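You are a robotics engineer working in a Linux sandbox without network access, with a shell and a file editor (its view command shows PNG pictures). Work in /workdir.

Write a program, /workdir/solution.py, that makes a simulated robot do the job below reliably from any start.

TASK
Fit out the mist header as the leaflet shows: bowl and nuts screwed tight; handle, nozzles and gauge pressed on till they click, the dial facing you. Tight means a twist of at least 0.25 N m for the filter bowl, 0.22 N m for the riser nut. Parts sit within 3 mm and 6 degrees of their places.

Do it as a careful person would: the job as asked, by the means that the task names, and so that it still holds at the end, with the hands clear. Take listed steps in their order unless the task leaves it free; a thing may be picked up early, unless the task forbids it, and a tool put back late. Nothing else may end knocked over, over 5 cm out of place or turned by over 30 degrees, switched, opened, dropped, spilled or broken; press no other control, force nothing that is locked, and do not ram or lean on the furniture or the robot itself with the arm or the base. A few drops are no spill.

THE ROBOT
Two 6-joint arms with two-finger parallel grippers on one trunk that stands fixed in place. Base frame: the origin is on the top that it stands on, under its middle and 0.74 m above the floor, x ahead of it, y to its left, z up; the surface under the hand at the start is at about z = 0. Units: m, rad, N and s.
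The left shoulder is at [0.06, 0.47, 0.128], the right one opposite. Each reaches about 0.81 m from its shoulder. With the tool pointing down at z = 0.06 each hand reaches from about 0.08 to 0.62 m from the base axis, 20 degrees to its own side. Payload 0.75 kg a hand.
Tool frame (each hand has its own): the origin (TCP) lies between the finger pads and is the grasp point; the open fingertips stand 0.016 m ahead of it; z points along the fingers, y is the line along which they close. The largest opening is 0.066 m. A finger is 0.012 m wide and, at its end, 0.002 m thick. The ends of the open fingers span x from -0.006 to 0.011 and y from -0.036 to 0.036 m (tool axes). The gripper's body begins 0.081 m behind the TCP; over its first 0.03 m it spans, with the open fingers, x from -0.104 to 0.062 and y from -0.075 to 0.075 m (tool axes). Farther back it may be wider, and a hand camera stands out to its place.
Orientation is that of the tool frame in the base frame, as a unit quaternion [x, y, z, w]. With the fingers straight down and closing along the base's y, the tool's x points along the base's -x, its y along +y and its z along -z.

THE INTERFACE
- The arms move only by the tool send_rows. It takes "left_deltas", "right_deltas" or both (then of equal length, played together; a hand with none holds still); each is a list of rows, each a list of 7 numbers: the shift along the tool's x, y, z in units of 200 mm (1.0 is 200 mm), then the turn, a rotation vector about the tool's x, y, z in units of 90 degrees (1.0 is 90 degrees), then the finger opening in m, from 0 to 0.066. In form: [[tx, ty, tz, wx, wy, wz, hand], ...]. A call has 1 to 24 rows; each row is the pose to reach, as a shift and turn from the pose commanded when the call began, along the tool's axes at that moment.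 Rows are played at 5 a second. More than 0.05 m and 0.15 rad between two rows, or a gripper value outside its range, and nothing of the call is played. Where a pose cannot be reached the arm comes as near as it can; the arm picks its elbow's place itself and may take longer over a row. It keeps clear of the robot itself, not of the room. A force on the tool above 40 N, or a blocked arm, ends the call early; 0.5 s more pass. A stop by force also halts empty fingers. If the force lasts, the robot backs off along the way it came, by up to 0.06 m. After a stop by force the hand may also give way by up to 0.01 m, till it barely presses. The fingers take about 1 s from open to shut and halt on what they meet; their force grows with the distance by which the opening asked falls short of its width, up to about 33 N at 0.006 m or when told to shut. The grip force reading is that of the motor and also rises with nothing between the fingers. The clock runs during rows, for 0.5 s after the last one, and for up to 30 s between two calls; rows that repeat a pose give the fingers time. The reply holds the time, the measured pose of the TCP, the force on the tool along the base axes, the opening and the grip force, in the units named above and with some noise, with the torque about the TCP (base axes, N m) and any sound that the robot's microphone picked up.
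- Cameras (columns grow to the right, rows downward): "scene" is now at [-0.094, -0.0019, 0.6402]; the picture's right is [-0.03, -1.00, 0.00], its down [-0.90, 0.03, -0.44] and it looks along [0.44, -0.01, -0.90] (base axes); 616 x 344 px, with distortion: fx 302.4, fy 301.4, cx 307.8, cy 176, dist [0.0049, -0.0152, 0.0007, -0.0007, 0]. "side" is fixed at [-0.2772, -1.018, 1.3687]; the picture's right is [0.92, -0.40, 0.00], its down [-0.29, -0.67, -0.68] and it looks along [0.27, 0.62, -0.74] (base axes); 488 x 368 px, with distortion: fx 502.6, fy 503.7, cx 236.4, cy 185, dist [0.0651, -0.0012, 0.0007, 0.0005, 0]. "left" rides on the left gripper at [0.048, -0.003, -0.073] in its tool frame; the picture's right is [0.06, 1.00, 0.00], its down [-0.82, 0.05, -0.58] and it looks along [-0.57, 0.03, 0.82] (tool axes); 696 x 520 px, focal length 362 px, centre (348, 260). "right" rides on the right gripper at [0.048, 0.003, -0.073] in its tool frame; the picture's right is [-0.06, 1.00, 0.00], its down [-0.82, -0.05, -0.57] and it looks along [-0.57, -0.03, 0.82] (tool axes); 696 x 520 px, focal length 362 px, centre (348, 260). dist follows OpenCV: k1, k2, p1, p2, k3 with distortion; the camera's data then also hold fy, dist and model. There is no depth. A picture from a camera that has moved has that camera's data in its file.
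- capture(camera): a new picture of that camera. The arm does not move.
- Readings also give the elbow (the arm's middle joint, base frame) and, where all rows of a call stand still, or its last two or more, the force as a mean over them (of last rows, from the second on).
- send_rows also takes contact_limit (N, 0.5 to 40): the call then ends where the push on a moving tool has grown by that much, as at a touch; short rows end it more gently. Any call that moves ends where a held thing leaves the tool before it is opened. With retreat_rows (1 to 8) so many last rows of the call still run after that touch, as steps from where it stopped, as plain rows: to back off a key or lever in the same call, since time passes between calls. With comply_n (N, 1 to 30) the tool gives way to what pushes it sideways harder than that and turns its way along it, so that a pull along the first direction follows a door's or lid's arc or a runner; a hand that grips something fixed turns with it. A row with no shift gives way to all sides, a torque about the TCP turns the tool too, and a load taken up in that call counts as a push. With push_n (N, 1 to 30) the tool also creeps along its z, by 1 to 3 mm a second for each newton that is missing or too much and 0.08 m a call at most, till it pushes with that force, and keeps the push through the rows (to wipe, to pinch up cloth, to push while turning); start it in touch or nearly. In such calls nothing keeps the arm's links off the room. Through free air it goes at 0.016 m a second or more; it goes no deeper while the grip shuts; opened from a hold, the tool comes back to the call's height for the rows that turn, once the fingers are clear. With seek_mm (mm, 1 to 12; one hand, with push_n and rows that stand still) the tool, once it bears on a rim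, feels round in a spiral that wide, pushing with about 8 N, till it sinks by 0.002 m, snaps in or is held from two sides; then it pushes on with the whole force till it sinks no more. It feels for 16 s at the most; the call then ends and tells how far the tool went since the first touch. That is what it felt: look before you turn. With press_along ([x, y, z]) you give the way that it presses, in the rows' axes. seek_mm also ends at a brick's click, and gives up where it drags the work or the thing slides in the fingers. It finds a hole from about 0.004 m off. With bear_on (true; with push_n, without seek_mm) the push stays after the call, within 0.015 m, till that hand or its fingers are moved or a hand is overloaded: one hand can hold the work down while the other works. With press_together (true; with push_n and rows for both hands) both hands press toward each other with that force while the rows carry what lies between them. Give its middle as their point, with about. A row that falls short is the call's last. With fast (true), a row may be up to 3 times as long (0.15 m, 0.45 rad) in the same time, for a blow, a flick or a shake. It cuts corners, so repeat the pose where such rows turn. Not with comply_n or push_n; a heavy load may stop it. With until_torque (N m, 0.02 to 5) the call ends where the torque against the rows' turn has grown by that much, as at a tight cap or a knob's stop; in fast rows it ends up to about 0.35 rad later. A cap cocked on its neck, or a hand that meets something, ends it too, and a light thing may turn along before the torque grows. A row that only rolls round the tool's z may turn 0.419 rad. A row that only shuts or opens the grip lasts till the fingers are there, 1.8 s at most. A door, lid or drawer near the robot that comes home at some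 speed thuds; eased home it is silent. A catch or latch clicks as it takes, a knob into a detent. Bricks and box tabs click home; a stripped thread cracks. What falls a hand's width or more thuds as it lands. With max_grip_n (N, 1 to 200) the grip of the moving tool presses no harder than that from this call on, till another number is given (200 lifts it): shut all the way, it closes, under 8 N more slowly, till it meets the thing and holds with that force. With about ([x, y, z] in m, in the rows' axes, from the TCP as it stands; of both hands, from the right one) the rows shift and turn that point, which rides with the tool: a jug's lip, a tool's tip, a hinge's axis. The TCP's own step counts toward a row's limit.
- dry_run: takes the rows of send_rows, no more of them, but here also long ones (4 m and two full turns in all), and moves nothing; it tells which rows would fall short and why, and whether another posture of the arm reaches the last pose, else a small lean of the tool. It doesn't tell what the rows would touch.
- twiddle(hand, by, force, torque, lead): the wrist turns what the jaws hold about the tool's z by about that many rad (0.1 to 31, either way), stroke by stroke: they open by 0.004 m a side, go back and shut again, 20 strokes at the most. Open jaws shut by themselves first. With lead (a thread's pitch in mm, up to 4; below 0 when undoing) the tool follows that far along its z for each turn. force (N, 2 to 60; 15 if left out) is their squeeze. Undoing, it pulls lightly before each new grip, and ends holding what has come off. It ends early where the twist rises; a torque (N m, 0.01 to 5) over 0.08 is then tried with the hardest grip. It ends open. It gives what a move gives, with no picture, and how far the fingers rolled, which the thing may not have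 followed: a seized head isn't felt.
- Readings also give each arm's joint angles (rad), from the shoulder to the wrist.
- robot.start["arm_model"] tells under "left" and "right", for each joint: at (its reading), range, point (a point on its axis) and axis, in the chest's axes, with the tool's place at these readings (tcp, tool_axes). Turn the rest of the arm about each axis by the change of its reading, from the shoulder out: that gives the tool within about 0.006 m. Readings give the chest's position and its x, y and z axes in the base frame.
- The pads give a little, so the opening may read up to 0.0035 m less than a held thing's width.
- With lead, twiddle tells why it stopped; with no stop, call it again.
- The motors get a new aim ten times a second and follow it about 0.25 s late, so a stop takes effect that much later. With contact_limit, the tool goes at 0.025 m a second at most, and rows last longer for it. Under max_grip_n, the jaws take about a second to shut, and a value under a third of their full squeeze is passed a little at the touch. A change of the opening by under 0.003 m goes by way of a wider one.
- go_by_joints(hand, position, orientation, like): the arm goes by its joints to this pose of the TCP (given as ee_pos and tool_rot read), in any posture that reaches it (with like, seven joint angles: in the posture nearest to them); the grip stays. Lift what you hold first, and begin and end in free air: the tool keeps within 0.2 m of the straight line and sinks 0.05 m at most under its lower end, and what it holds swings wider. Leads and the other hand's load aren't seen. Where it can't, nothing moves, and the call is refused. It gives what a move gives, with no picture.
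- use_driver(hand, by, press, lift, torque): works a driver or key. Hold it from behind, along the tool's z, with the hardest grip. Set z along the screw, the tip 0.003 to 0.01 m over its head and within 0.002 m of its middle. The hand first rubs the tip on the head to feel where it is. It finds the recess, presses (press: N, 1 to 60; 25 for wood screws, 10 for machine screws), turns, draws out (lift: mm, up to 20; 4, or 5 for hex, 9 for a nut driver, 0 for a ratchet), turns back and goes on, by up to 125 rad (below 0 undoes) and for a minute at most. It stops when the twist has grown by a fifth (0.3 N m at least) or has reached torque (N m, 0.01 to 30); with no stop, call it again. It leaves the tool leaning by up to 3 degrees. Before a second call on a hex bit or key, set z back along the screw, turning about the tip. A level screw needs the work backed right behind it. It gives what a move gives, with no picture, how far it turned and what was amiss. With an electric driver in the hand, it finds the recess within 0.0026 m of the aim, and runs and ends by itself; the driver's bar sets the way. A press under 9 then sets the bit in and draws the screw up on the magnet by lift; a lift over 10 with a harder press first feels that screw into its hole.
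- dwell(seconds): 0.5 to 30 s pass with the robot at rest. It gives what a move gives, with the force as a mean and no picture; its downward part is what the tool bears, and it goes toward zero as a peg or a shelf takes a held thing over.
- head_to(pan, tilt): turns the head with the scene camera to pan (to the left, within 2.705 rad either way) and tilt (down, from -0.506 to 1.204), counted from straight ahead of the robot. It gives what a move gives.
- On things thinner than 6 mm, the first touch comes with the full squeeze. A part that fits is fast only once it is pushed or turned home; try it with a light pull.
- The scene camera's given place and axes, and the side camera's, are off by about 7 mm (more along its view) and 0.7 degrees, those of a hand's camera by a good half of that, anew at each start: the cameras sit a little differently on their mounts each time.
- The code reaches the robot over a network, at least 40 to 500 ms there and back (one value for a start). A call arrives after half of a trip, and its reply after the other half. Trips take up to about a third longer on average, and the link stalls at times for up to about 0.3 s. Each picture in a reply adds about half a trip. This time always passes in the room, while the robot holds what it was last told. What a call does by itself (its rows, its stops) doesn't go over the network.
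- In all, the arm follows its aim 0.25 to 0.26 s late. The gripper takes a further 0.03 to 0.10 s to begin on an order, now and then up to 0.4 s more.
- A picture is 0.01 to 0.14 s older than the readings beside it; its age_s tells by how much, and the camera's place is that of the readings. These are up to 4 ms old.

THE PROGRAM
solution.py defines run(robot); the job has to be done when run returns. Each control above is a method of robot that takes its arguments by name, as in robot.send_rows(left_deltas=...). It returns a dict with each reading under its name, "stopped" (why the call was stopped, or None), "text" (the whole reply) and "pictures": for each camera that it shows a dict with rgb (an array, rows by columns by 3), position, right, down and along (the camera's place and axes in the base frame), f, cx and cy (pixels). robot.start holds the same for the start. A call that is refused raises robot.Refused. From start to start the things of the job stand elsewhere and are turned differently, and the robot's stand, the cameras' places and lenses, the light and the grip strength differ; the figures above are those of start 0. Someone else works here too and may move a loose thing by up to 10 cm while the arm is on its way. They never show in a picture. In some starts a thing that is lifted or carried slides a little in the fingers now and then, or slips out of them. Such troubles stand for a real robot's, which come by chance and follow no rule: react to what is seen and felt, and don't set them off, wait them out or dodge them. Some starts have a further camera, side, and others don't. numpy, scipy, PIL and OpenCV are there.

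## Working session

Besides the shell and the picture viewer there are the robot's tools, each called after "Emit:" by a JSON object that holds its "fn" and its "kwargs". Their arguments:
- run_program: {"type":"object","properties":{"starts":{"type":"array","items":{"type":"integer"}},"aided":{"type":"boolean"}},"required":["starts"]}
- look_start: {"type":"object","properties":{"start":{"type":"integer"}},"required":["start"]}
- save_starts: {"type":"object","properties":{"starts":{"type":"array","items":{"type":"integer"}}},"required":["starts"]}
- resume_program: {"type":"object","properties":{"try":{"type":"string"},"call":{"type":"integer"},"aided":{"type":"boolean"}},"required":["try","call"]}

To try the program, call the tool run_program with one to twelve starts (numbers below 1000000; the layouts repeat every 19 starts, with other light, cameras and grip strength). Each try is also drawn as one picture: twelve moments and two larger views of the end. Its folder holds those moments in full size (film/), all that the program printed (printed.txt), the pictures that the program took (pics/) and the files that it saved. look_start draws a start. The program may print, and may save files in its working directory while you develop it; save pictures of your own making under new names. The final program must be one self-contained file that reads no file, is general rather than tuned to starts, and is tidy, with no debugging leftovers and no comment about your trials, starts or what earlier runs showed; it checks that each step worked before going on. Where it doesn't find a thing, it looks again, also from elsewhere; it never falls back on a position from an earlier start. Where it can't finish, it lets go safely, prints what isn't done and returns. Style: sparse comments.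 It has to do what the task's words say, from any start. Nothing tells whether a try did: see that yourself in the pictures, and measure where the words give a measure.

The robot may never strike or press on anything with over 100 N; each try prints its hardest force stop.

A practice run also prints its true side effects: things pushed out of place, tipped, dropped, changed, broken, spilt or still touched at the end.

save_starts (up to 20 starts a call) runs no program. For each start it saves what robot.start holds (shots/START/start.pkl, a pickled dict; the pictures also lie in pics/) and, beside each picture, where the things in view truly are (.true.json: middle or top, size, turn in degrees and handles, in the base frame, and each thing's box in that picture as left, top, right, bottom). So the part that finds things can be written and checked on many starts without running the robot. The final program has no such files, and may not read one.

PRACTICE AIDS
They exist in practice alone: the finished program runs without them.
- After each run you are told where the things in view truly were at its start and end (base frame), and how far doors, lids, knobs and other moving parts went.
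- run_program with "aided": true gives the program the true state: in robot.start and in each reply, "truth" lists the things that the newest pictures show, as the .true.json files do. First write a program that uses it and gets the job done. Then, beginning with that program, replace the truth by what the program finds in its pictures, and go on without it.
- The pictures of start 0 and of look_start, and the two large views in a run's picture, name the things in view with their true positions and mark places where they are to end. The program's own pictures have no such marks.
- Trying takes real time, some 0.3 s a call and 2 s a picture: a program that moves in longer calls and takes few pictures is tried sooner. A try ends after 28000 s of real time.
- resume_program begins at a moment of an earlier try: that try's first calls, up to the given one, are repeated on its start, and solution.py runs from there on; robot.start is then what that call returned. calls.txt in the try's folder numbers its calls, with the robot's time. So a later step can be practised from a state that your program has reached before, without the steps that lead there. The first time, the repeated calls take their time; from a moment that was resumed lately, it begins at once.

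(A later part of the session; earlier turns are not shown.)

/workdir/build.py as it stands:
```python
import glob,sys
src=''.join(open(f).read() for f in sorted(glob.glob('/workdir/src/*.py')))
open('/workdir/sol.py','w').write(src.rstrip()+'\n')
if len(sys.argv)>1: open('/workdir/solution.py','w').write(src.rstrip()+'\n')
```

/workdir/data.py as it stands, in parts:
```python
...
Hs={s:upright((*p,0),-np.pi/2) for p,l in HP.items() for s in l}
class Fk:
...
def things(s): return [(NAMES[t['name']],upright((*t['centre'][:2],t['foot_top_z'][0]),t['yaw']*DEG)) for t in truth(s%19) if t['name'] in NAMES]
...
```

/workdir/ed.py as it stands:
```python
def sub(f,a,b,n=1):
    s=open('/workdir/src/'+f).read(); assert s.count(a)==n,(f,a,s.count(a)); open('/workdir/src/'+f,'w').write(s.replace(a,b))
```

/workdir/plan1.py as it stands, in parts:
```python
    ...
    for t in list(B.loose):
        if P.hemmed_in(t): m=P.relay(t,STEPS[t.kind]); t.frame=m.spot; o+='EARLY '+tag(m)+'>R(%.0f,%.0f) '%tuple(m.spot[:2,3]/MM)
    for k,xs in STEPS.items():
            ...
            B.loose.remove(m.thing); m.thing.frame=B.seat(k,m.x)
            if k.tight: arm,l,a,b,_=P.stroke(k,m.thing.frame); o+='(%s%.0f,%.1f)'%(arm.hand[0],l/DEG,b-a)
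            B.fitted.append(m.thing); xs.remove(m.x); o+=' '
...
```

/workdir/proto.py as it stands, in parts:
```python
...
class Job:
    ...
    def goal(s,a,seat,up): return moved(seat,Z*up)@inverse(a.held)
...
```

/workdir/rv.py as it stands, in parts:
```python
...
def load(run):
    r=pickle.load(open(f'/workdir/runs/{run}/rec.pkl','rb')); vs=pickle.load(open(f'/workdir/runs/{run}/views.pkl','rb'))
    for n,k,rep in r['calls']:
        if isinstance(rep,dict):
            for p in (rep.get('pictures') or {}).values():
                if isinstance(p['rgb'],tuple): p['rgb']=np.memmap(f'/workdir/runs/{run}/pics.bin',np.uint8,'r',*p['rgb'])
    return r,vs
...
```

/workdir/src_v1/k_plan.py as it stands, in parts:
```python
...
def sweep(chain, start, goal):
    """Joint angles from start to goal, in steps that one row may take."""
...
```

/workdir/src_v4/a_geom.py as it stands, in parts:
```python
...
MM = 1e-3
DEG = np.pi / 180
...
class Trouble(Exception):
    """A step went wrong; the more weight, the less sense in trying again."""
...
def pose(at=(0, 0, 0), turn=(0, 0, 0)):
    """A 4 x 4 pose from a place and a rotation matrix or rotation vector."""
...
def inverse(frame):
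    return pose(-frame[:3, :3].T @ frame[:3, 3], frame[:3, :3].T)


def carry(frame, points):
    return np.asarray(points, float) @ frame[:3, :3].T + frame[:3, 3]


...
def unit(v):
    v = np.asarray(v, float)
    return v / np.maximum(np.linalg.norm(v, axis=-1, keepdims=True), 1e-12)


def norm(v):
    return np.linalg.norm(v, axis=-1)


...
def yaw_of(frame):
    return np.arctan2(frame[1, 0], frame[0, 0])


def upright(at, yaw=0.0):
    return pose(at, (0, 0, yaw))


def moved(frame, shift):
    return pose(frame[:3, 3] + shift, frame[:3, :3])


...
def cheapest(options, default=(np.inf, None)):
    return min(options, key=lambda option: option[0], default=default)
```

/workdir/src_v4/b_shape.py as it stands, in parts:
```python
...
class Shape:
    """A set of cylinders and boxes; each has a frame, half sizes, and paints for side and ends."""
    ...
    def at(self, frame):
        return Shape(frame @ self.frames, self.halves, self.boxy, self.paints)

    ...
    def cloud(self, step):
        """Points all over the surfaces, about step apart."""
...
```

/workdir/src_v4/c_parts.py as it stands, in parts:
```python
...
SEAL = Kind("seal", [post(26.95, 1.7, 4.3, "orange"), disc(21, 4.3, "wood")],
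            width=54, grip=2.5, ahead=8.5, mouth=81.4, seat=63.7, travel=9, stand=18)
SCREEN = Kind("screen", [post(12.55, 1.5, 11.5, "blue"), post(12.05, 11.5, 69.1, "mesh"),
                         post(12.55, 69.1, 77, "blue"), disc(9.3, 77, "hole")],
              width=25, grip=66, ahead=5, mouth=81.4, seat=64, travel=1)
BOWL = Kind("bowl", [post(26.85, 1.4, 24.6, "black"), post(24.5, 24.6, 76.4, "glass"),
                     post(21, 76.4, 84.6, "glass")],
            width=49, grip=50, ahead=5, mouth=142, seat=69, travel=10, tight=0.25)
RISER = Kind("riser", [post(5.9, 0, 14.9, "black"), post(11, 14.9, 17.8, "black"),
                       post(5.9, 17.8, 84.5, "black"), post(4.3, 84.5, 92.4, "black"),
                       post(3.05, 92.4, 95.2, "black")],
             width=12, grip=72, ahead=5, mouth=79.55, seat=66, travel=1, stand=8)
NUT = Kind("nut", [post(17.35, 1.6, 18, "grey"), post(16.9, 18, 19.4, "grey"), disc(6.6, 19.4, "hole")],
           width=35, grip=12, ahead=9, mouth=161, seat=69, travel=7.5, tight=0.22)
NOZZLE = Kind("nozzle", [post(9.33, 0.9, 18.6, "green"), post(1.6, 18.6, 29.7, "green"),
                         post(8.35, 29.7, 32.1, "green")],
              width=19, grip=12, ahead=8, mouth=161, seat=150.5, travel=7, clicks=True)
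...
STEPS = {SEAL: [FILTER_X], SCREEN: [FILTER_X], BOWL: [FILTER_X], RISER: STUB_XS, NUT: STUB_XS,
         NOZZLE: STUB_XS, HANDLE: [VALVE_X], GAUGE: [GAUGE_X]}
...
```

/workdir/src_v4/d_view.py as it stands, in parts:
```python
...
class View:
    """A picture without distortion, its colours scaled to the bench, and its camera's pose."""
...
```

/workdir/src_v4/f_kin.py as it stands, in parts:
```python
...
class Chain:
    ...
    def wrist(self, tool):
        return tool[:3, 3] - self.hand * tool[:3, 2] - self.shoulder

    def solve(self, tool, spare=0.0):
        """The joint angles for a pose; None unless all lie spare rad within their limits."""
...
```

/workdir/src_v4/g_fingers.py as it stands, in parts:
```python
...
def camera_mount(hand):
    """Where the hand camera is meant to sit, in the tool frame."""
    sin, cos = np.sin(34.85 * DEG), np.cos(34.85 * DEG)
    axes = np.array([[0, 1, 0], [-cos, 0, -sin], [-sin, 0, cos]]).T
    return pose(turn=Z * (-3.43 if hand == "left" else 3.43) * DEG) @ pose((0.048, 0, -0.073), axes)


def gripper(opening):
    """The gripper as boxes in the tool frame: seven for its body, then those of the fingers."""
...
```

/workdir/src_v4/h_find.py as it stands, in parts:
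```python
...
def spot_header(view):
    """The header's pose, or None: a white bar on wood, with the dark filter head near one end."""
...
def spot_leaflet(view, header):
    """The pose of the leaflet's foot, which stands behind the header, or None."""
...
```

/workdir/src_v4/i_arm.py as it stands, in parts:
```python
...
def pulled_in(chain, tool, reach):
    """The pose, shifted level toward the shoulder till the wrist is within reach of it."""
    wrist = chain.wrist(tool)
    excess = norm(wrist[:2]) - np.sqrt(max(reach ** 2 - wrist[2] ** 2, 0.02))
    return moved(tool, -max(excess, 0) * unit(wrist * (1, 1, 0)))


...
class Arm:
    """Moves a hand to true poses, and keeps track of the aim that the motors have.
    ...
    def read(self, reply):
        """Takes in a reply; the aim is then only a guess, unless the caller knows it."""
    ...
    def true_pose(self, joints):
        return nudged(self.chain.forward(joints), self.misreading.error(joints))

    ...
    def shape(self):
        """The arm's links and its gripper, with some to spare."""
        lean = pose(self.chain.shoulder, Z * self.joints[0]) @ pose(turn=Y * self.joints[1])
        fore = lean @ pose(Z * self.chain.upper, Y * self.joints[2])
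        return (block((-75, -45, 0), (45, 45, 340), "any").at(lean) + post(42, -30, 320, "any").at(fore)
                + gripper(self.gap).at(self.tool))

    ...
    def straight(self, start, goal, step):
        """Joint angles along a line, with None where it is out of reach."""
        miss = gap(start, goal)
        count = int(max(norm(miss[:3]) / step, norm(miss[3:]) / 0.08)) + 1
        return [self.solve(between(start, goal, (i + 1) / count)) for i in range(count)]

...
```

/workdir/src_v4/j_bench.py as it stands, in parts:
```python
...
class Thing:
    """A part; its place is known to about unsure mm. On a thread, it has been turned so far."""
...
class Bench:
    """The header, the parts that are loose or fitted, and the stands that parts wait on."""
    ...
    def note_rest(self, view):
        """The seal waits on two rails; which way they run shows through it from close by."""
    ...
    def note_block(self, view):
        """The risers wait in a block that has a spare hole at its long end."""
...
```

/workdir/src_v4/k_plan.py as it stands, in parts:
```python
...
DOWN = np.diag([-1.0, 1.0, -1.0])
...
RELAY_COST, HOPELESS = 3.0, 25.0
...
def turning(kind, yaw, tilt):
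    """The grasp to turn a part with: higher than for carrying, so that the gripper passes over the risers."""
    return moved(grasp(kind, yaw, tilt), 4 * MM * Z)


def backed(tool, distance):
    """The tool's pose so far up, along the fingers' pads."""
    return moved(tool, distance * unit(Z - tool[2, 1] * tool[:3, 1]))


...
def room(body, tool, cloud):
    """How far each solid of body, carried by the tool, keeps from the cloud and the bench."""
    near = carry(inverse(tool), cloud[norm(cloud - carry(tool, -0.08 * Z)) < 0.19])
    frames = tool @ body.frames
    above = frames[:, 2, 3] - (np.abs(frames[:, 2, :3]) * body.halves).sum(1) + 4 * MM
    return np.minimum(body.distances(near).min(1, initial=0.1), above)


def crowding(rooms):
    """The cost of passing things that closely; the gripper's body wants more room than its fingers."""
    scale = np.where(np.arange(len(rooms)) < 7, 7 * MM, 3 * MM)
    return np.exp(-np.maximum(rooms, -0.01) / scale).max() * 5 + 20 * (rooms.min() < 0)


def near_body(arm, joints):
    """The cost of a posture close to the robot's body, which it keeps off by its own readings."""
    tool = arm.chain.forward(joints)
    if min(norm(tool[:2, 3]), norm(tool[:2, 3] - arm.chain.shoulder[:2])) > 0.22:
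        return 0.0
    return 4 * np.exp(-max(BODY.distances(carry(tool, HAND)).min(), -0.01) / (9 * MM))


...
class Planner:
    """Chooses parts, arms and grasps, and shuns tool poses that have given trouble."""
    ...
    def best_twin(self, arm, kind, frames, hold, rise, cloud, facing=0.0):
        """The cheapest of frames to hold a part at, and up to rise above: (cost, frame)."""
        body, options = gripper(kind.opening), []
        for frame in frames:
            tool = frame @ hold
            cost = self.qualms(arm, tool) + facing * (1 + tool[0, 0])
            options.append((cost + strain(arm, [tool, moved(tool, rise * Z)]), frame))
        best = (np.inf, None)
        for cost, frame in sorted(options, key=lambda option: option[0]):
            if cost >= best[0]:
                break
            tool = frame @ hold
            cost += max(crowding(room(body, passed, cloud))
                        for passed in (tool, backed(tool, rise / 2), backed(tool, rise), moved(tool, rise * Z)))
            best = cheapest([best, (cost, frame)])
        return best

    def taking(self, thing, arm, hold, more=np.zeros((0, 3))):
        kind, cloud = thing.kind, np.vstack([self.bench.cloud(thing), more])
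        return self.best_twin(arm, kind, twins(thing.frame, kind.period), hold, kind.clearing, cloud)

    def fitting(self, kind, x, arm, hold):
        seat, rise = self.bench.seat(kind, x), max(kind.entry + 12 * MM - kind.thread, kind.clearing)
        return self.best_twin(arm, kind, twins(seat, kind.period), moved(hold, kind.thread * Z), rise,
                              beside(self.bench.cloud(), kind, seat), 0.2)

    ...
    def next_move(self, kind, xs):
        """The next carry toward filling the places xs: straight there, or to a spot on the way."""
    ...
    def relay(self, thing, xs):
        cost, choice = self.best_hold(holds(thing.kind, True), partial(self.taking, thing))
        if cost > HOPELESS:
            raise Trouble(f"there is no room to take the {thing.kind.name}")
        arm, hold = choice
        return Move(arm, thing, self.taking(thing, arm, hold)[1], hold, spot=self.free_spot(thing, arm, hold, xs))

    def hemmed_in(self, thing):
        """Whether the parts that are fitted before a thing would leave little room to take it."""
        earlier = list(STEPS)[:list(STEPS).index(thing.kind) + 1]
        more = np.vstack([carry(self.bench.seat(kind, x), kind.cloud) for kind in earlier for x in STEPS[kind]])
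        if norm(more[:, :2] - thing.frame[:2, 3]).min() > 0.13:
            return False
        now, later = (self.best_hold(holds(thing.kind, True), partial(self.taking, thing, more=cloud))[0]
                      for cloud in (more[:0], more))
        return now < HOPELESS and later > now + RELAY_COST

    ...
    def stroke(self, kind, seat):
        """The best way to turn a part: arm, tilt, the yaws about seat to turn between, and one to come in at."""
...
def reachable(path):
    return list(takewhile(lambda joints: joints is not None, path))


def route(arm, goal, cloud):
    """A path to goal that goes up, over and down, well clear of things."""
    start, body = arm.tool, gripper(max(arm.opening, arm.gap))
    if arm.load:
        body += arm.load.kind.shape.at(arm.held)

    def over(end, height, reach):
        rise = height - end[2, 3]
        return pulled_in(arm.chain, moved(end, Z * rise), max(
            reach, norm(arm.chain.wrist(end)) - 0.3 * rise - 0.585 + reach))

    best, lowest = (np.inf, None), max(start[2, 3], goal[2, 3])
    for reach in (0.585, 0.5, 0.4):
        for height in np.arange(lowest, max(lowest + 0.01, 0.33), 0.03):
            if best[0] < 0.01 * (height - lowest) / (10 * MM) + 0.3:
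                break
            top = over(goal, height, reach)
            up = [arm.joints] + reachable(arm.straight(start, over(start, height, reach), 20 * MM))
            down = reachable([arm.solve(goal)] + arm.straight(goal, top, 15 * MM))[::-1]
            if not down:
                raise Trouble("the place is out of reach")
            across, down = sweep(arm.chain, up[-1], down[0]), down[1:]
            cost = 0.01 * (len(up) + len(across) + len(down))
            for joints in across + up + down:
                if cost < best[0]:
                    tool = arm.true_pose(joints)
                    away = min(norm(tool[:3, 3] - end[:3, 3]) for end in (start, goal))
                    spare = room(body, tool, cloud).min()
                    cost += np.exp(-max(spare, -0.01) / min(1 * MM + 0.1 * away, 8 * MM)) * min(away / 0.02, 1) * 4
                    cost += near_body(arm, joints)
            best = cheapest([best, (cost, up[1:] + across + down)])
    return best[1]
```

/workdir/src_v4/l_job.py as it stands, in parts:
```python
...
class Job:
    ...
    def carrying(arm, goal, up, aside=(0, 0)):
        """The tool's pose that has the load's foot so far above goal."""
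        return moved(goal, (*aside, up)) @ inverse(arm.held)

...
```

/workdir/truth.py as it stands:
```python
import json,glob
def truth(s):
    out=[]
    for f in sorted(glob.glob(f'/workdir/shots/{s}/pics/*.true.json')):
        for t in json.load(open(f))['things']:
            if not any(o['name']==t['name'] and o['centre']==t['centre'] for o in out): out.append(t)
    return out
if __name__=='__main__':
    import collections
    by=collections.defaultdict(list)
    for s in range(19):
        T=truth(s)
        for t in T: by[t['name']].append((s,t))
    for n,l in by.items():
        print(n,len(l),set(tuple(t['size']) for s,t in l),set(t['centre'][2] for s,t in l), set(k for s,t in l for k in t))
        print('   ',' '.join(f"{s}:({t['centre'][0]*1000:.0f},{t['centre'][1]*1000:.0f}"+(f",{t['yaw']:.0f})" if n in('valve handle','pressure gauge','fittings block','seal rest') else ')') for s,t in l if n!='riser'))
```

```bash
cd /workdir && cat > r1.py <<'E'
from data import *
import json,sol
s=14
st=pickle.load(open(f'shots/{s}/start.pkl','rb')); arms=[Arm(Fk(st),h) for h in('left','right')]; H=Hs[s]
v=View(st['pictures']['scene']); H2=spot_header(v); B=Bench(H,H@inverse(H2)@spot_leaflet(v,H2)); P=Planner(B,arms)
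for k in (SEAL,SCREEN,BOWL,RISER,NUT):
    for x in STEPS[k]: B.fitted.append(Thing(k,B.seat(k,x)))
for x in (120,190): B.fitted.append(Thing(NOZZLE,B.seat(NOZZLE,x)))
t=Thing(NOZZLE,upright((.519,-.007,0))); B.loose.append(t)
m=P.next_move(NOZZLE,[50]); arm=m.arm
print(arm.hand,m.x,P.taking(t,arm,m.hold)[0],np.arcsin(-m.hold[2,0])/DEG,yaw_of(m.frame@m.hold)/DEG)
j=json.load(open('runs/025_start109/pics/797_right.json'))
cam=pose(j['position'],Rotation.from_matrix(np.array([j[k] for k in('right','down','along')]).T).as_matrix())
tool=cam@inverse(camera_mount('right')); print(tool[:3,3],np.arcsin(-tool[2,0])/DEG,yaw_of(tool)/DEG)
arm=arms[1]; arm.joints=arm.solve(moved(tool,(.519,-.007,0)-tool[:3,3]*(1,1,0)+(0.002,0.002,0))); print(arm.joints,norm(arm.chain.wrist(arm.tool)))
B.loose.remove(t); arm.load=t; arm.held=inverse(arm.tool)@moved(t.frame,Z*.03); arm.opening=0; arm.gap=.018
c,seat=P.fitting(NOZZLE,50,arm,inverse(arm.held)); goal=moved(seat,Z*(NOZZLE.entry+.012))@inverse(arm.held); print(c,goal[:3,3],yaw_of(goal)/DEG)
body=gripper(.018)+NOZZLE.shape.at(arm.held); cl=B.cloud()
print('start',room(body,arm.tool,cl).min()/MM)
for q in route(arm,goal,cl):
    T=arm.true_pose(q); r=room(body,T,cl); print(T[:3,3]/MM,'%.0f'%(yaw_of(T)/DEG),'%.1f'%(r.min()/MM),r.argmin())
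E
python3 r1.py
```

```text
right 50 4.676497137214418 21.0 -120.00000000000001
[ 0.52 -0.    0.05] 22.073158629428043 -119.46135558812256
[ 0.76  1.18  0.42  0.12  1.17 -0.32] 0.5923151860351842
0.11024153425805215 [ 0.44 -0.05  0.19] -164.46135558812256
start 4.947149641914764
[516.1   -9.64  68.94] -119 -0.2 0
[511.19 -14.27  86.82] -119 0.5 0
[506.29 -18.91 104.69] -119 -0.3 7
[501.38 -23.55 122.57] -119 -1.0 7
[496.48 -28.18 140.44] -119 3.8 7
[491.58 -32.82 158.32] -119 15.0 9
[486.67 -37.46 176.19] -119 23.2 11
[481.77 -42.09 194.07] -119 30.3 15
[476.63 -42.66 192.95] -125 25.2 19
[471.56 -43.39 192.15] -131 20.1 19
[466.57 -44.26 191.67] -137 15.7 19
[461.66 -45.25 191.52] -142 12.4 19
[456.83 -46.34 191.68] -148 10.9 19
[452.09 -47.51 192.16] -153 11.0 19
[447.42 -48.73 192.96] -159 11.7 19
[442.83 -50.   194.07] -164 12.7 19
[442.83 -50.   194.07] -164 12.7 19
```

```bash
cd /workdir && python3 - <<'E'
s=open('src/k_plan.py').read()
i=s.index('def route(')
s=s[:i]+'''def route(arm, goal, cloud):
    """A path to goal that goes up, over and down, well clear of things."""
    start, last, body = arm.tool, arm.solve(goal), gripper(max(arm.opening, arm.gap))
    if last is None:
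        raise Trouble("the place is out of reach")
    if arm.load:
        body += arm.load.kind.shape.at(arm.held)

    def danger(path, limit):
        cost = 0.01 * len(path)
        for joints in path:
            if cost < limit:
                tool = arm.true_pose(joints)
                away = min(norm(tool[:3, 3] - end[:3, 3]) for end in (start, goal))
                spare = room(body, tool, cloud).min()
                cost += np.exp(-max(spare, -0.01) / min(1 * MM + 0.1 * away, 8 * MM)) * min(away / 0.02, 1) * 4
                cost += near_body(arm, joints)
        return cost

    def climb(end, height, reach):
        """The way up from one end, drawn in toward reach; it swerves where that gives more room."""
        rise, wrist, best = height - end[2, 3], arm.chain.wrist(end), (np.inf, [])
        for swerve in (0, 0.2, -0.2, 0.45, -0.45):
            if abs(swerve) < 0.2 * best[0]:
                top = pulled_in(arm.chain, moved(end, rise * (Z + swerve * unit(np.cross(Z, wrist)))),
                                max(reach, norm(wrist) - 0.3 * rise - 0.585 + reach))
                path = reachable(arm.straight(end, top, 15 * MM))
                best = cheapest([best, (2 * abs(swerve) + danger(path, best[0]), path)])
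        return best

    best, lowest = (np.inf, None), max(start[2, 3], goal[2, 3])
    for reach in (0.585, 0.5, 0.4):
        for height in np.arange(lowest, max(lowest + 0.01, 0.33), 0.03):
            if best[0] < height - lowest + 0.3:
                break
            (leaving, up), (coming, down) = (climb(end, height, reach) for end in (start, goal))
            down = down[::-1] + [last]
            across = sweep(arm.chain, up[-1] if up else arm.joints, down[0])
            cost = leaving + coming + danger(across, best[0] - leaving - coming)
            best = cheapest([best, (cost, up + across + down[1:])])
    return best[1]


'''
open('src/k_plan.py','w').write(s)
E
python3 build.py; time python3 r1.py; cat data.py
```

```text
right 50 4.676497137214418 21.0 -120.00000000000001
[ 0.52 -0.    0.05] 22.073158629428043 -119.46135558812256
[ 0.76  1.18  0.42  0.12  1.17 -0.32] 0.5923151860351842
0.11024153425805215 [ 0.44 -0.05  0.19] -164.46135558812256
start 4.947149641914764
[513.6   -4.74  64.07] -119 2.3 0
[506.2   -4.48  77.07] -119 2.5 0
[498.79  -4.21  90.07] -119 2.8 7
[491.39  -3.95 103.07] -119 2.1 3
[483.99  -3.69 116.07] -119 2.8 3
[476.59  -3.43 129.07] -119 6.5 7
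[469.19  -3.17 142.07] -119 10.3 7
[461.78  -2.91 155.07] -119 19.2 8
[454.38  -2.64 168.07] -119 27.7 10
[446.98  -2.38 181.07] -119 32.4 19
[439.58  -2.12 194.07] -119 35.8 19
[440.04  -7.88 193.22] -125 30.3 19
[440.48 -13.72 192.61] -131 24.9 19
[440.91 -19.65 192.25] -137 19.8 19
[441.33 -25.65 192.13] -142 15.3 19
[441.73 -31.69 192.25] -148 12.1 19
[442.11 -37.77 192.62] -153 11.4 19
[442.48 -43.88 193.22] -159 11.9 19
[442.83 -50.   194.07] -164 12.7 19
[442.83 -50.   194.07] -164 12.7 19
import pickle
from sol import *
from truth import truth
NAMES={"filter seal":SEAL,"filter screen":SCREEN,"filter bowl":BOWL,"riser":RISER,"riser nut":NUT,"mist nozzle":NOZZLE,"valve handle":HANDLE,"pressure gauge":GAUGE}
HP={(.34,.10):(0,1,4),(.39,0):(2,),(.44,.15):(3,11),(.39,-.05):(5,12),(.29,.05):(6,),(.29,.10):(7,17),(.34,.05):(8,),(.44,0):(9,14),(.39,.05):(10,16,18),(.39,.15):(13,),(.34,0):(15,)}
Hs={s:upright((*p,0),-np.pi/2) for p,l in HP.items() for s in l}
class Fk:
    def __init__(s,st): s.start=st

np.set_printoptions(linewidth=200,suppress=True,precision=2)
def things(s): return [(NAMES[t['name']],upright((*t['centre'][:2],t['foot_top_z'][0]),t['yaw']*DEG)) for t in truth(s%19) if t['name'] in NAMES]
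def scene_views():
    out=[]
    for s in range(19):
        st=pickle.load(open(f'/workdir/shots/{s}/start.pkl','rb')); out.append((s,st['pictures']['scene'],joined(Arm(Fk(st),h).shape for h in('left','right'))))
    for s in (4,9,11,14):
        out+=[(s,p,Shape()) for p in pickle.load(open(f'/workdir/runs/005_start{s}/rec.pkl','rb'))['shots'] if p['cam']=='scene']
    for s,p,arms in out:
        v=View(p); v.free=uncovered(v,arms)>0; H=spot_header(v)
        if H is None: print('NO HEADER',s); continue
        if norm(gap(H,Hs[s])[:3])>.012: print('header off',s,gap(H,Hs[s])*1e3)
        v.camera=Hs[s]@inverse(H)@v.camera
        yield s,v
def hand_views(step=1):
    for x in pickle.load(open('/workdir/partviews.pkl','rb'))[::step]:
        v=View(x['pic']); v.camera=x['tool']@x['M']; hide_fingers(v,x['tool'],.066); yield x['st'],v
real	0m12.900s
user	0m12.665s
sys	0m0.498s
```

```bash
cd /workdir && python3 - <<'E'
from ed import sub
sub('k_plan.py','''            cost += max(crowding(room(body, passed, cloud))
                        for passed in (tool, backed(tool, rise / 2), backed(tool, rise), moved(tool, rise * Z)))
''','''            way = (tool, backed(tool, rise / 2), backed(tool, rise), moved(tool, rise * Z),
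                   pulled_in(arm.chain, moved(tool, (rise + 40 * MM) * Z), 0.585))
            cost += max(crowding(room(body, passed, cloud)) for passed in way)
''')
sub('k_plan.py','return now < HOPELESS and later > now + RELAY_COST','return now < HOPELESS and later > max(now + 1, RELAY_COST)')
E
python3 build.py
cat > plan2.py <<'E'
"""offline plan + routes; args: layout or rSEED for a random one"""
from data import *
import time,sys,sol
def rand_layout(seed):
    rg=np.random.default_rng(seed); s=int(rg.integers(19)); H=Hs[s]
    return s,rg
for a in sys.argv[1:]:
    t0=time.time(); rg=None
    if a[0]=='r': s,rg=rand_layout(int(a[1:]))
    else: s=int(a)
    st=pickle.load(open(f'shots/{s}/start.pkl','rb')); arms=[Arm(Fk(st),h) for h in('left','right')]; H=Hs[s]
    v=View(st['pictures']['scene']); H2=spot_header(v); B=Bench(H,H@inverse(H2)@spot_leaflet(v,H2)); P=Planner(B,arms); B.loose=[Thing(k,f) for k,f in things(s)]
    v.camera=H@inverse(H2)@v.camera; B.note_rest(v); B.note_block(v); o=f'{a}({s}): '
    if rg is not None:
        pool={k:[inverse(Hs[l])@f for l in range(19) for kk,f in things(l) if kk is k] for k in STEPS}
        for t in B.loose:
            if t.kind in (SEAL,RISER): continue
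            for _ in range(200):
                f=H@pool[t.kind][rg.integers(len(pool[t.kind]))]; f=upright(f[:3,3]+np.r_[rg.normal(0,.03,2),0],rg.uniform(0,6.28))
                far=min(norm(f[:2,3]-h.chain.shoulder[:2]) for h in arms)
                if far<.6 and f[0,3]>0 and norm(B.cloud(t)[:,:2]-f[:2,3]).min()-t.kind.radius>.022 and carry(inverse(H),f[:3,3])[1]<.15: t.frame=f; break
    def go(arm,goal,tag):
        global o
        cl=B.cloud(); body=gripper(max(arm.opening,arm.gap))+(arm.load.kind.shape.at(arm.held) if arm.load else Shape())
        path=route(arm,goal,cl); r=np.array([room(body,arm.true_pose(q),cl).min() for q in [arm.joints]+path])/MM
        if r[1:-1].min(initial=99)<min(4,r[0]-.5,r[-1]-.5) or r[-1]<1: o+='<%s %.0f|%.1f|%.0f>'%(tag,r[0],r.min(),r[-1])
        arm.joints=path[-1]
    busy=None
    def tv(arm,goal,tag):
        global busy
        if busy not in(None,arm): go(busy,pose((.2,.52*busy.side,.3),DOWN),'park')
        busy=arm; go(arm,goal,tag)
    def put(arm,tool): arm.joints=(reachable(arm.straight(arm.tool,tool,.008)) or [arm.joints])[-1]
    for arm in arms: arm.joints=arm.solve(pose((.2,.52*arm.side,.3),DOWN))
    def carry_out(m):
        global o
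        arm,t,k=m.arm,m.thing,m.thing.kind; t.frame=m.frame; arm.opening=arm.gap=k.opening; tool=m.frame@m.hold
        o+=f'{k.name[:3]}:{arm.hand[0]}{np.arcsin(-m.hold[2,0])/DEG:.0f}'; c=P.taking(t,arm,m.hold)[0]
        if c>2.5: o+='!%.1f'%c
        tv(arm,pulled_in(arm.chain,tool@pose(-Z*max(.13-tool[2,3],.06)),.59),'hov'); tv(arm,backed(tool,k.clearing),'app')
        put(arm,tool); arm.load,arm.held,arm.opening,arm.gap=t,inverse(m.hold),0,k.width; B.loose.remove(t); put(arm,moved(tool,.03*Z))
        if m.x is None:
            tv(arm,Job.carrying(arm,m.spot,.015),'rel'); t.frame=m.spot; B.loose.append(t); o+='>R(%.0f,%.0f)'%tuple(m.spot[:2,3]/MM); put(arm,Job.carrying(arm,m.spot,0))
        else:
            c,seat=P.fitting(k,m.x,arm,m.hold)
            if c>2.5: o+='?%.1f'%c
            tv(arm,Job.carrying(arm,seat,k.entry+.012),'car'); put(arm,Job.carrying(arm,seat,k.thread)); t.frame=B.seat(k,m.x); B.fitted.append(t)
        arm.load=None; arm.opening=arm.gap=k.opening; put(arm,backed(arm.tool,k.entry+.012 if k is NUT and m.x else k.clearing))
        if k.tight and m.x is not None:
            arm,l,lo,hi,e=P.stroke(k,t.frame); o+='(%s%.0f,%.1f)'%(arm.hand[0],l/DEG,hi-lo); arm.opening=arm.gap=k.width+.01
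            tv(arm,moved(t.frame,Z*(k.thread+(k.entry if k is NUT else k.clearing)))@turning(k,e,l),'tig')
        o+=' '
    for t in list(B.loose):
        try:
            if P.hemmed_in(t): o+='EARLY '; carry_out(P.relay(t,STEPS[t.kind]))
        except Trouble as e: o+=f'[{e}] '
    for k,xs in STEPS.items():
        xs=list(xs); n=0
        while xs and n<5:
            try: m=P.next_move(k,xs); carry_out(m)
            except Trouble as e: o+=f'[{e} at {[t.frame[:2,3] for t in B.loose if t.kind is k]}] '; break
            if m.x is None: n+=1
            else: xs.remove(m.x)
    print(o,round(time.time()-t0),flush=True)
E
export OMP_NUM_THREADS=1 OPENBLAS_NUM_THREADS=1; (python3 plan2.py 14 0 1 2 3 4 5 6 7 8 > a.txt 2>&1 &) ; (python3 plan2.py 9 10 11 12 13 15 16 17 18 > b.txt 2>&1 &); sleep 560; cat a.txt b.txt
```

```text
14(14): EARLY noz:r-0>R(324,-304) EARLY noz:r-21!2.7>R(204,-328) sea:l-0 scr:l-0 bow:l7(l7,5.9) ris:r-0 ris:r-0 ris:r14 nut:r-0(r0,5.8) nut:r-0(r0,5.8) nut:r14(r-14,1.3) noz:r-0 noz:r-0 noz:r14 han:l-14>R(324,368) han:l-0 gau:r7>R(180,-16) gau:l21  109
0(0): sea:l-0 scr:l-0 bow:l-0(l0,5.9) ris:r-0 ris:l-0 ris:r7 nut:r-0(r0,5.8) nut:r7(r0,5.8) nut:r-14(l0,5.9) noz:r-0 noz:r7 noz:l21 han:l-0 gau:l7  104
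1(1): sea:l-0 scr:l-0 bow:l-0(l0,5.9) ris:r-0 ris:l-0 ris:r7 nut:r-0(r0,5.8) nut:r7(r0,5.8) nut:l-0(l0,5.9) noz:r-0 noz:r7 noz:l-7 han:l-0 gau:r14>R(228,-16) gau:l7  161
2(2): sea:l-0 scr:l-0 bow:l-0(l0,5.8) ris:r-0 ris:r-0 ris:r7 nut:r-0(r0,5.9) nut:r-0(r0,5.9) nut:r-7(r0,5.9) noz:r-0 noz:r-0 noz:r7 han:l-0 gau:r28  51
3(3): sea:l-0 scr:l-0 bow:l-0(l0,5.9) ris:l7 ris:r14 ris:l14 nut:l7(l0,5.9) nut:r14(r14,2.7) nut:l14(l-14,1.2) noz:r14 noz:l14 noz:r-28 han:l-0 gau:l7  84
9(9): EARLY nut:r-14>R(300,-328) sea:l-0 scr:l-0 bow:l7(l7,5.9) ris:r-0 ris:r-0 ris:r14 nut:r-0(r0,5.8) nut:r-0(r0,5.8) nut:r14(r-14,1.3) noz:r-0 noz:r-0 noz:r14 han:l21 gau:l21  82
10(10): sea:l-0 scr:l-0 bow:l-0(l0,5.9) ris:r-0 ris:r-0 ris:l14 nut:r-0(r0,5.9) nut:r-0(r0,5.9) nut:r14(l14,2.7) noz:r-0 noz:r-0 noz:r14 han:l-0 gau:l14  89
11(11): sea:l-0 scr:l-0 bow:l-0(l0,5.9) ris:l7 ris:r14 ris:l14 nut:l7(l0,5.9) nut:r14(r14,2.7) nut:r-0>R(204,-16) nut:l14(l-14,1.2) noz:l-7 noz:r14 noz:l21 han:l-0 gau:l7  107
12(12): sea:l-0 scr:l-0 bow:r28(l7,5.9) ris:r-0 ris:r-0 ris:r-0 nut:r-0(r0,5.8) nut:r-0(r0,5.8) nut:r-0(r0,5.9) noz:r-0 noz:r-0 noz:r-7 han:l7 gau:r7  72
13(13): EARLY gau:l7!3.6>R(60,224) sea:l-0 scr:l-0 bow:l-0(l0,5.9) ris:l-0 ris:r7 ris:l7 nut:r7(r7,3.7) nut:r-21(l-7,1.3) nut:r-0>R(276,8) nut:l-0(l0,5.8) noz:l-0 noz:r7 noz:l7 han:l-7 gau:l7  111
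```

```bash
cd /workdir; tail -n +6 a.txt; tail -n +6 b.txt; cmp solution.py sol_v4.py && echo same
```

```text
4(4): EARLY noz:l-7>R(228,56) sea:l-7 scr:l-0 bow:l-0(l0,5.9) ris:r-0 ris:l-0 ris:r7 nut:r-0(r0,5.8) nut:r7(r0,5.8) nut:r14(l0,5.9) noz:r-0 noz:l-0 noz:r7 han:l-0 gau:l14  113
5(5): sea:l-0 scr:l-0 bow:l7(l7,5.9) ris:r-0 ris:r-0 ris:r-0 nut:r-0(r0,5.9) nut:r-0(r0,5.8) nut:r-0(r0,5.8) noz:r-0 noz:r-7 noz:r-0 han:l-0 gau:r14  52
6(6): sea:l-0 scr:l-0 bow:l-0(l0,5.8) ris:r-0 ris:r-0 ris:r-0 nut:r-0(r0,5.8) nut:r-7(r0,5.9) nut:r-7(r0,5.8) noz:r-0 noz:r-0 noz:r-0 han:l-0 gau:l7  74
7(7): sea:l-0 scr:l-0 bow:l-0(l0,5.9) ris:r-0 ris:l-0 ris:r-0 nut:r-0(r0,5.8) nut:r-0(r0,5.9) nut:l-14(l0,5.9) noz:r-0 noz:r-7 noz:l14 han:l7!2.7 gau:l14  151
8(8): EARLY han:l-0>R(84,200) sea:l-0 scr:l-0 bow:l-0(l0,5.8) ris:r-0 ris:r-0 ris:l7 nut:r-0(r0,5.9) nut:r-0(r0,5.9) nut:r7(l7,3.7) noz:r-0 noz:r-0 noz:r-7 han:l-0 gau:r20>R(132,-64) gau:l7  91
15(15): sea:l-0 scr:l-0 bow:l-0(l0,5.8) ris:r-0 ris:r-0 ris:r-0 nut:r-0(r0,5.9) nut:r-0(r0,5.9) nut:r-14(r0,5.9) noz:r-0 noz:r-0 noz:r-0 han:l-0 gau:l7  115
16(16): sea:l-0 scr:l-0 bow:l-0(l0,5.9) ris:r-0 ris:r-0 ris:l14 nut:r-0(r0,5.9) nut:r-0(r0,5.9) nut:l14(l14,2.7) noz:r-0 noz:r-0 noz:r-14 han:l-0 gau:l7!4.0  82
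17(17): sea:l-0 scr:l-0 bow:l-0(l0,5.9) ris:r-0 ris:l-0 ris:r-0 nut:r-0(r0,5.8) nut:l-0(l0,5.9) nut:r-0(r0,5.9) noz:r-0 noz:l-0 noz:r-0 han:l-0 gau:l-0  92
18(18): EARLY nut:l21>R(204,32) sea:l-0 scr:l-0 bow:l-0(l0,5.9) ris:r-0 ris:r-0 ris:r14 nut:r-0(r0,5.9) nut:r-0(r0,5.9) nut:l14(l14,2.7) noz:r-0 noz:r-0 noz:r14 han:l-0 gau:r21>R(180,8) gau:l7  110
same
```

```bash
cd /workdir && export OMP_NUM_THREADS=1 OPENBLAS_NUM_THREADS=1; (python3 plan2.py r1 r2 r3 r4 r5 r6 r7 r8 r9 r10 r11 r12 > a.txt 2>&1 &) ; (python3 plan2.py r13 r14 r15 r16 r17 r18 r19 r20 r21 r22 r23 r24 > b.txt 2>&1 &); grep -h "slipped\|isn't in the fingers" runs/0{1,2}*/log.txt | cut -c1-120 | head; for f in runs/02[0-4]*/log.txt; do echo $f $(grep -c "=== MOVE" $f) $(grep "TROUBLE" $f | cut -c1-100 | tr '\n' '|'); done; sleep 500
```

```text
[80 139] !!! TROUBLE the gauge isn't in the fingers as it should be
[102 198] !!! TROUBLE the gauge isn't in the fingers as it should be
[137 284] !!! TROUBLE the gauge isn't in the fingers as it should be
[142 294] !!! TROUBLE the gauge isn't in the fingers as it should be
[103 196] !!! TROUBLE the gauge isn't in the fingers as it should be
[46 104] !!! TROUBLE the seal slipped out of the fingers
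[1003 1569] !!! TROUBLE the nozzle isn't in the fingers as it should be
runs/020_start76/log.txt 14
runs/020_start77/log.txt 16 [488 932] !!! TROUBLE the arm can't get there|[492 941] !!! TROUBLE the arm can't get there|[496 950] !!! TROUBLE the arm can't get there|[500 960] !!! TROUBLE the arm can't get there|[504 969] !!! TROUBLE the arm can't get there|[508 978] !!! TROUBLE the arm can't get there|[512 988] !!! TROUBLE the arm can't get there|[516 997] !!! TROUBLE the arm can't get there|
runs/020_start78/log.txt 15 [649 1184] !!! TROUBLE the handle isn't where it was|
runs/020_start79/log.txt 14
runs/020_start80/log.txt 14
runs/020_start81/log.txt 15 [627 1126] !!! TROUBLE the handle isn't where it was|
runs/020_start82/log.txt 14
runs/020_start83/log.txt 14
runs/020_start85/log.txt 22 [481 879] !!! TROUBLE the nut isn't where it was|[1096 1658] !!! TROUBLE the gauge didn't go on|[1108 1678] !!! TROUBLE the gauge didn't stay where it was set down|[1119 1700] !!! TROUBLE the gauge isn't where it was|[1130 1723] !!! TROUBLE the gauge isn't where it was|[1141 1746] !!! TROUBLE the gauge isn't where it was|[1152 1769] !!! TROUBLE the gauge isn't where it was|[1163 1792] !!! TROUBLE the gauge isn't where it was|[1174 1814] !!! TROUBLE the gauge isn't where it was|[1185 1837] !!! TROUBLE the gauge isn't where it was|
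runs/020_start89/log.txt 16
runs/023_start77/log.txt 16 [472 919] !!! TROUBLE the arm can't get there|
runs/023_start84/log.txt 16
runs/023_start85/log.txt 14
runs/023_start86/log.txt 14
runs/023_start87/log.txt 16 [711 1270] !!! TROUBLE the hand's place over the header isn't clear|
runs/023_start88/log.txt 16 [123 207] !!! TROUBLE the hand's place over the header isn't clear|[608 975] !!! TROUBLE the nut isn't where it was|
runs/023_start90/log.txt 16
runs/023_start91/log.txt 18 [488 897] !!! TROUBLE the arm can't get there|[495 913] !!! TROUBLE the arm can't get there|[502 929] !!! TROUBLE the nut isn't where it was|
runs/023_start92/log.txt 14
runs/023_start94/log.txt 15
```

```bash
cd /workdir; cat a.txt b.txt | sed -E 's/ (sea|scr|bow|ris|nut|noz|han|gau):[lr]-?[0-9]+(\([lr]-?[0-9]+,[2-5]\.[0-9]\))? / . /g; s/ (sea|scr|bow|ris|nut|noz|han|gau):[lr]-?[0-9]+(\([lr]-?[0-9]+,[2-5]\.[0-9]\))? / . /g; s/( \.)+/ ./g'
```

```text
r1(8): .  92
r2(15): .  90
r3(15): .  73
r4(13): . nut:r-21(l-7,1.3) nut:r-0>R(276,8) .  106
r5(12): .  86
r6(8): .  80
r7(17): .  96
r8(13): . nut:r-21(l-7,1.3) .  103
r9(8): .  102
r10(14): . nut:r-14(r-14,1.3) . gau:r14>R(180,-16) .  96
r13(17): .  76
r14(2): .  70
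r15(17): . gau:r14>R(60,104) .  112
r16(10): .  84
r17(14): . nut:r14(r-14,1.3) .  65
r18(16): .  83
r19(11): . nut:l28(l-14,1.2) nut:r-0>R(228,-16) .  109
r20(16): .  95
r21(5): .  49
r22(14): . nut:r14(r-14,1.3) .  73
r23(0): .  119
```

```bash
cd /workdir && sleep 120; tail -n 2 a.txt | cut -c1-260; tail -n 1 b.txt | cut -c1-260; pkill -f plan2.py; python3 build.py x && awk 'length>120{print FILENAME": "FNR}' solution.py; python3 -c "import solution" && cp -r src src_v5 && cp solution.py sol_v5.py
```

```text
r10(14): sea:l-0 scr:l7 bow:l7(l7,5.9) ris:r-0 ris:r-0 ris:r14 nut:r-0(r0,5.8) nut:r-0(r0,5.8) nut:r-14(r-14,1.3) noz:r-0 noz:r-0 noz:r14 han:l-0 gau:r14>R(180,-16) gau:l21  96
r11(2): sea:l-0 scr:l-0 bow:l-0(l0,5.8) ris:r-0 ris:r-0 ris:r7 nut:r-0(r0,5.9) nut:r-0(r0,5.9) nut:r7(r0,5.9) noz:r-0 noz:r-0 noz:r7 han:l-0 gau:l14  70
r24(7): sea:l-0 scr:l-0 bow:l-0(l0,5.9) ris:r-0 ris:l-0 ris:r-0 nut:r-0(r0,5.8) nut:r-0(r0,5.9) nut:r-14(l0,5.9) noz:r-0 noz:l-0 noz:r-0 han:l-0 gau:r14>R(84,-88) gau:l7  121
```

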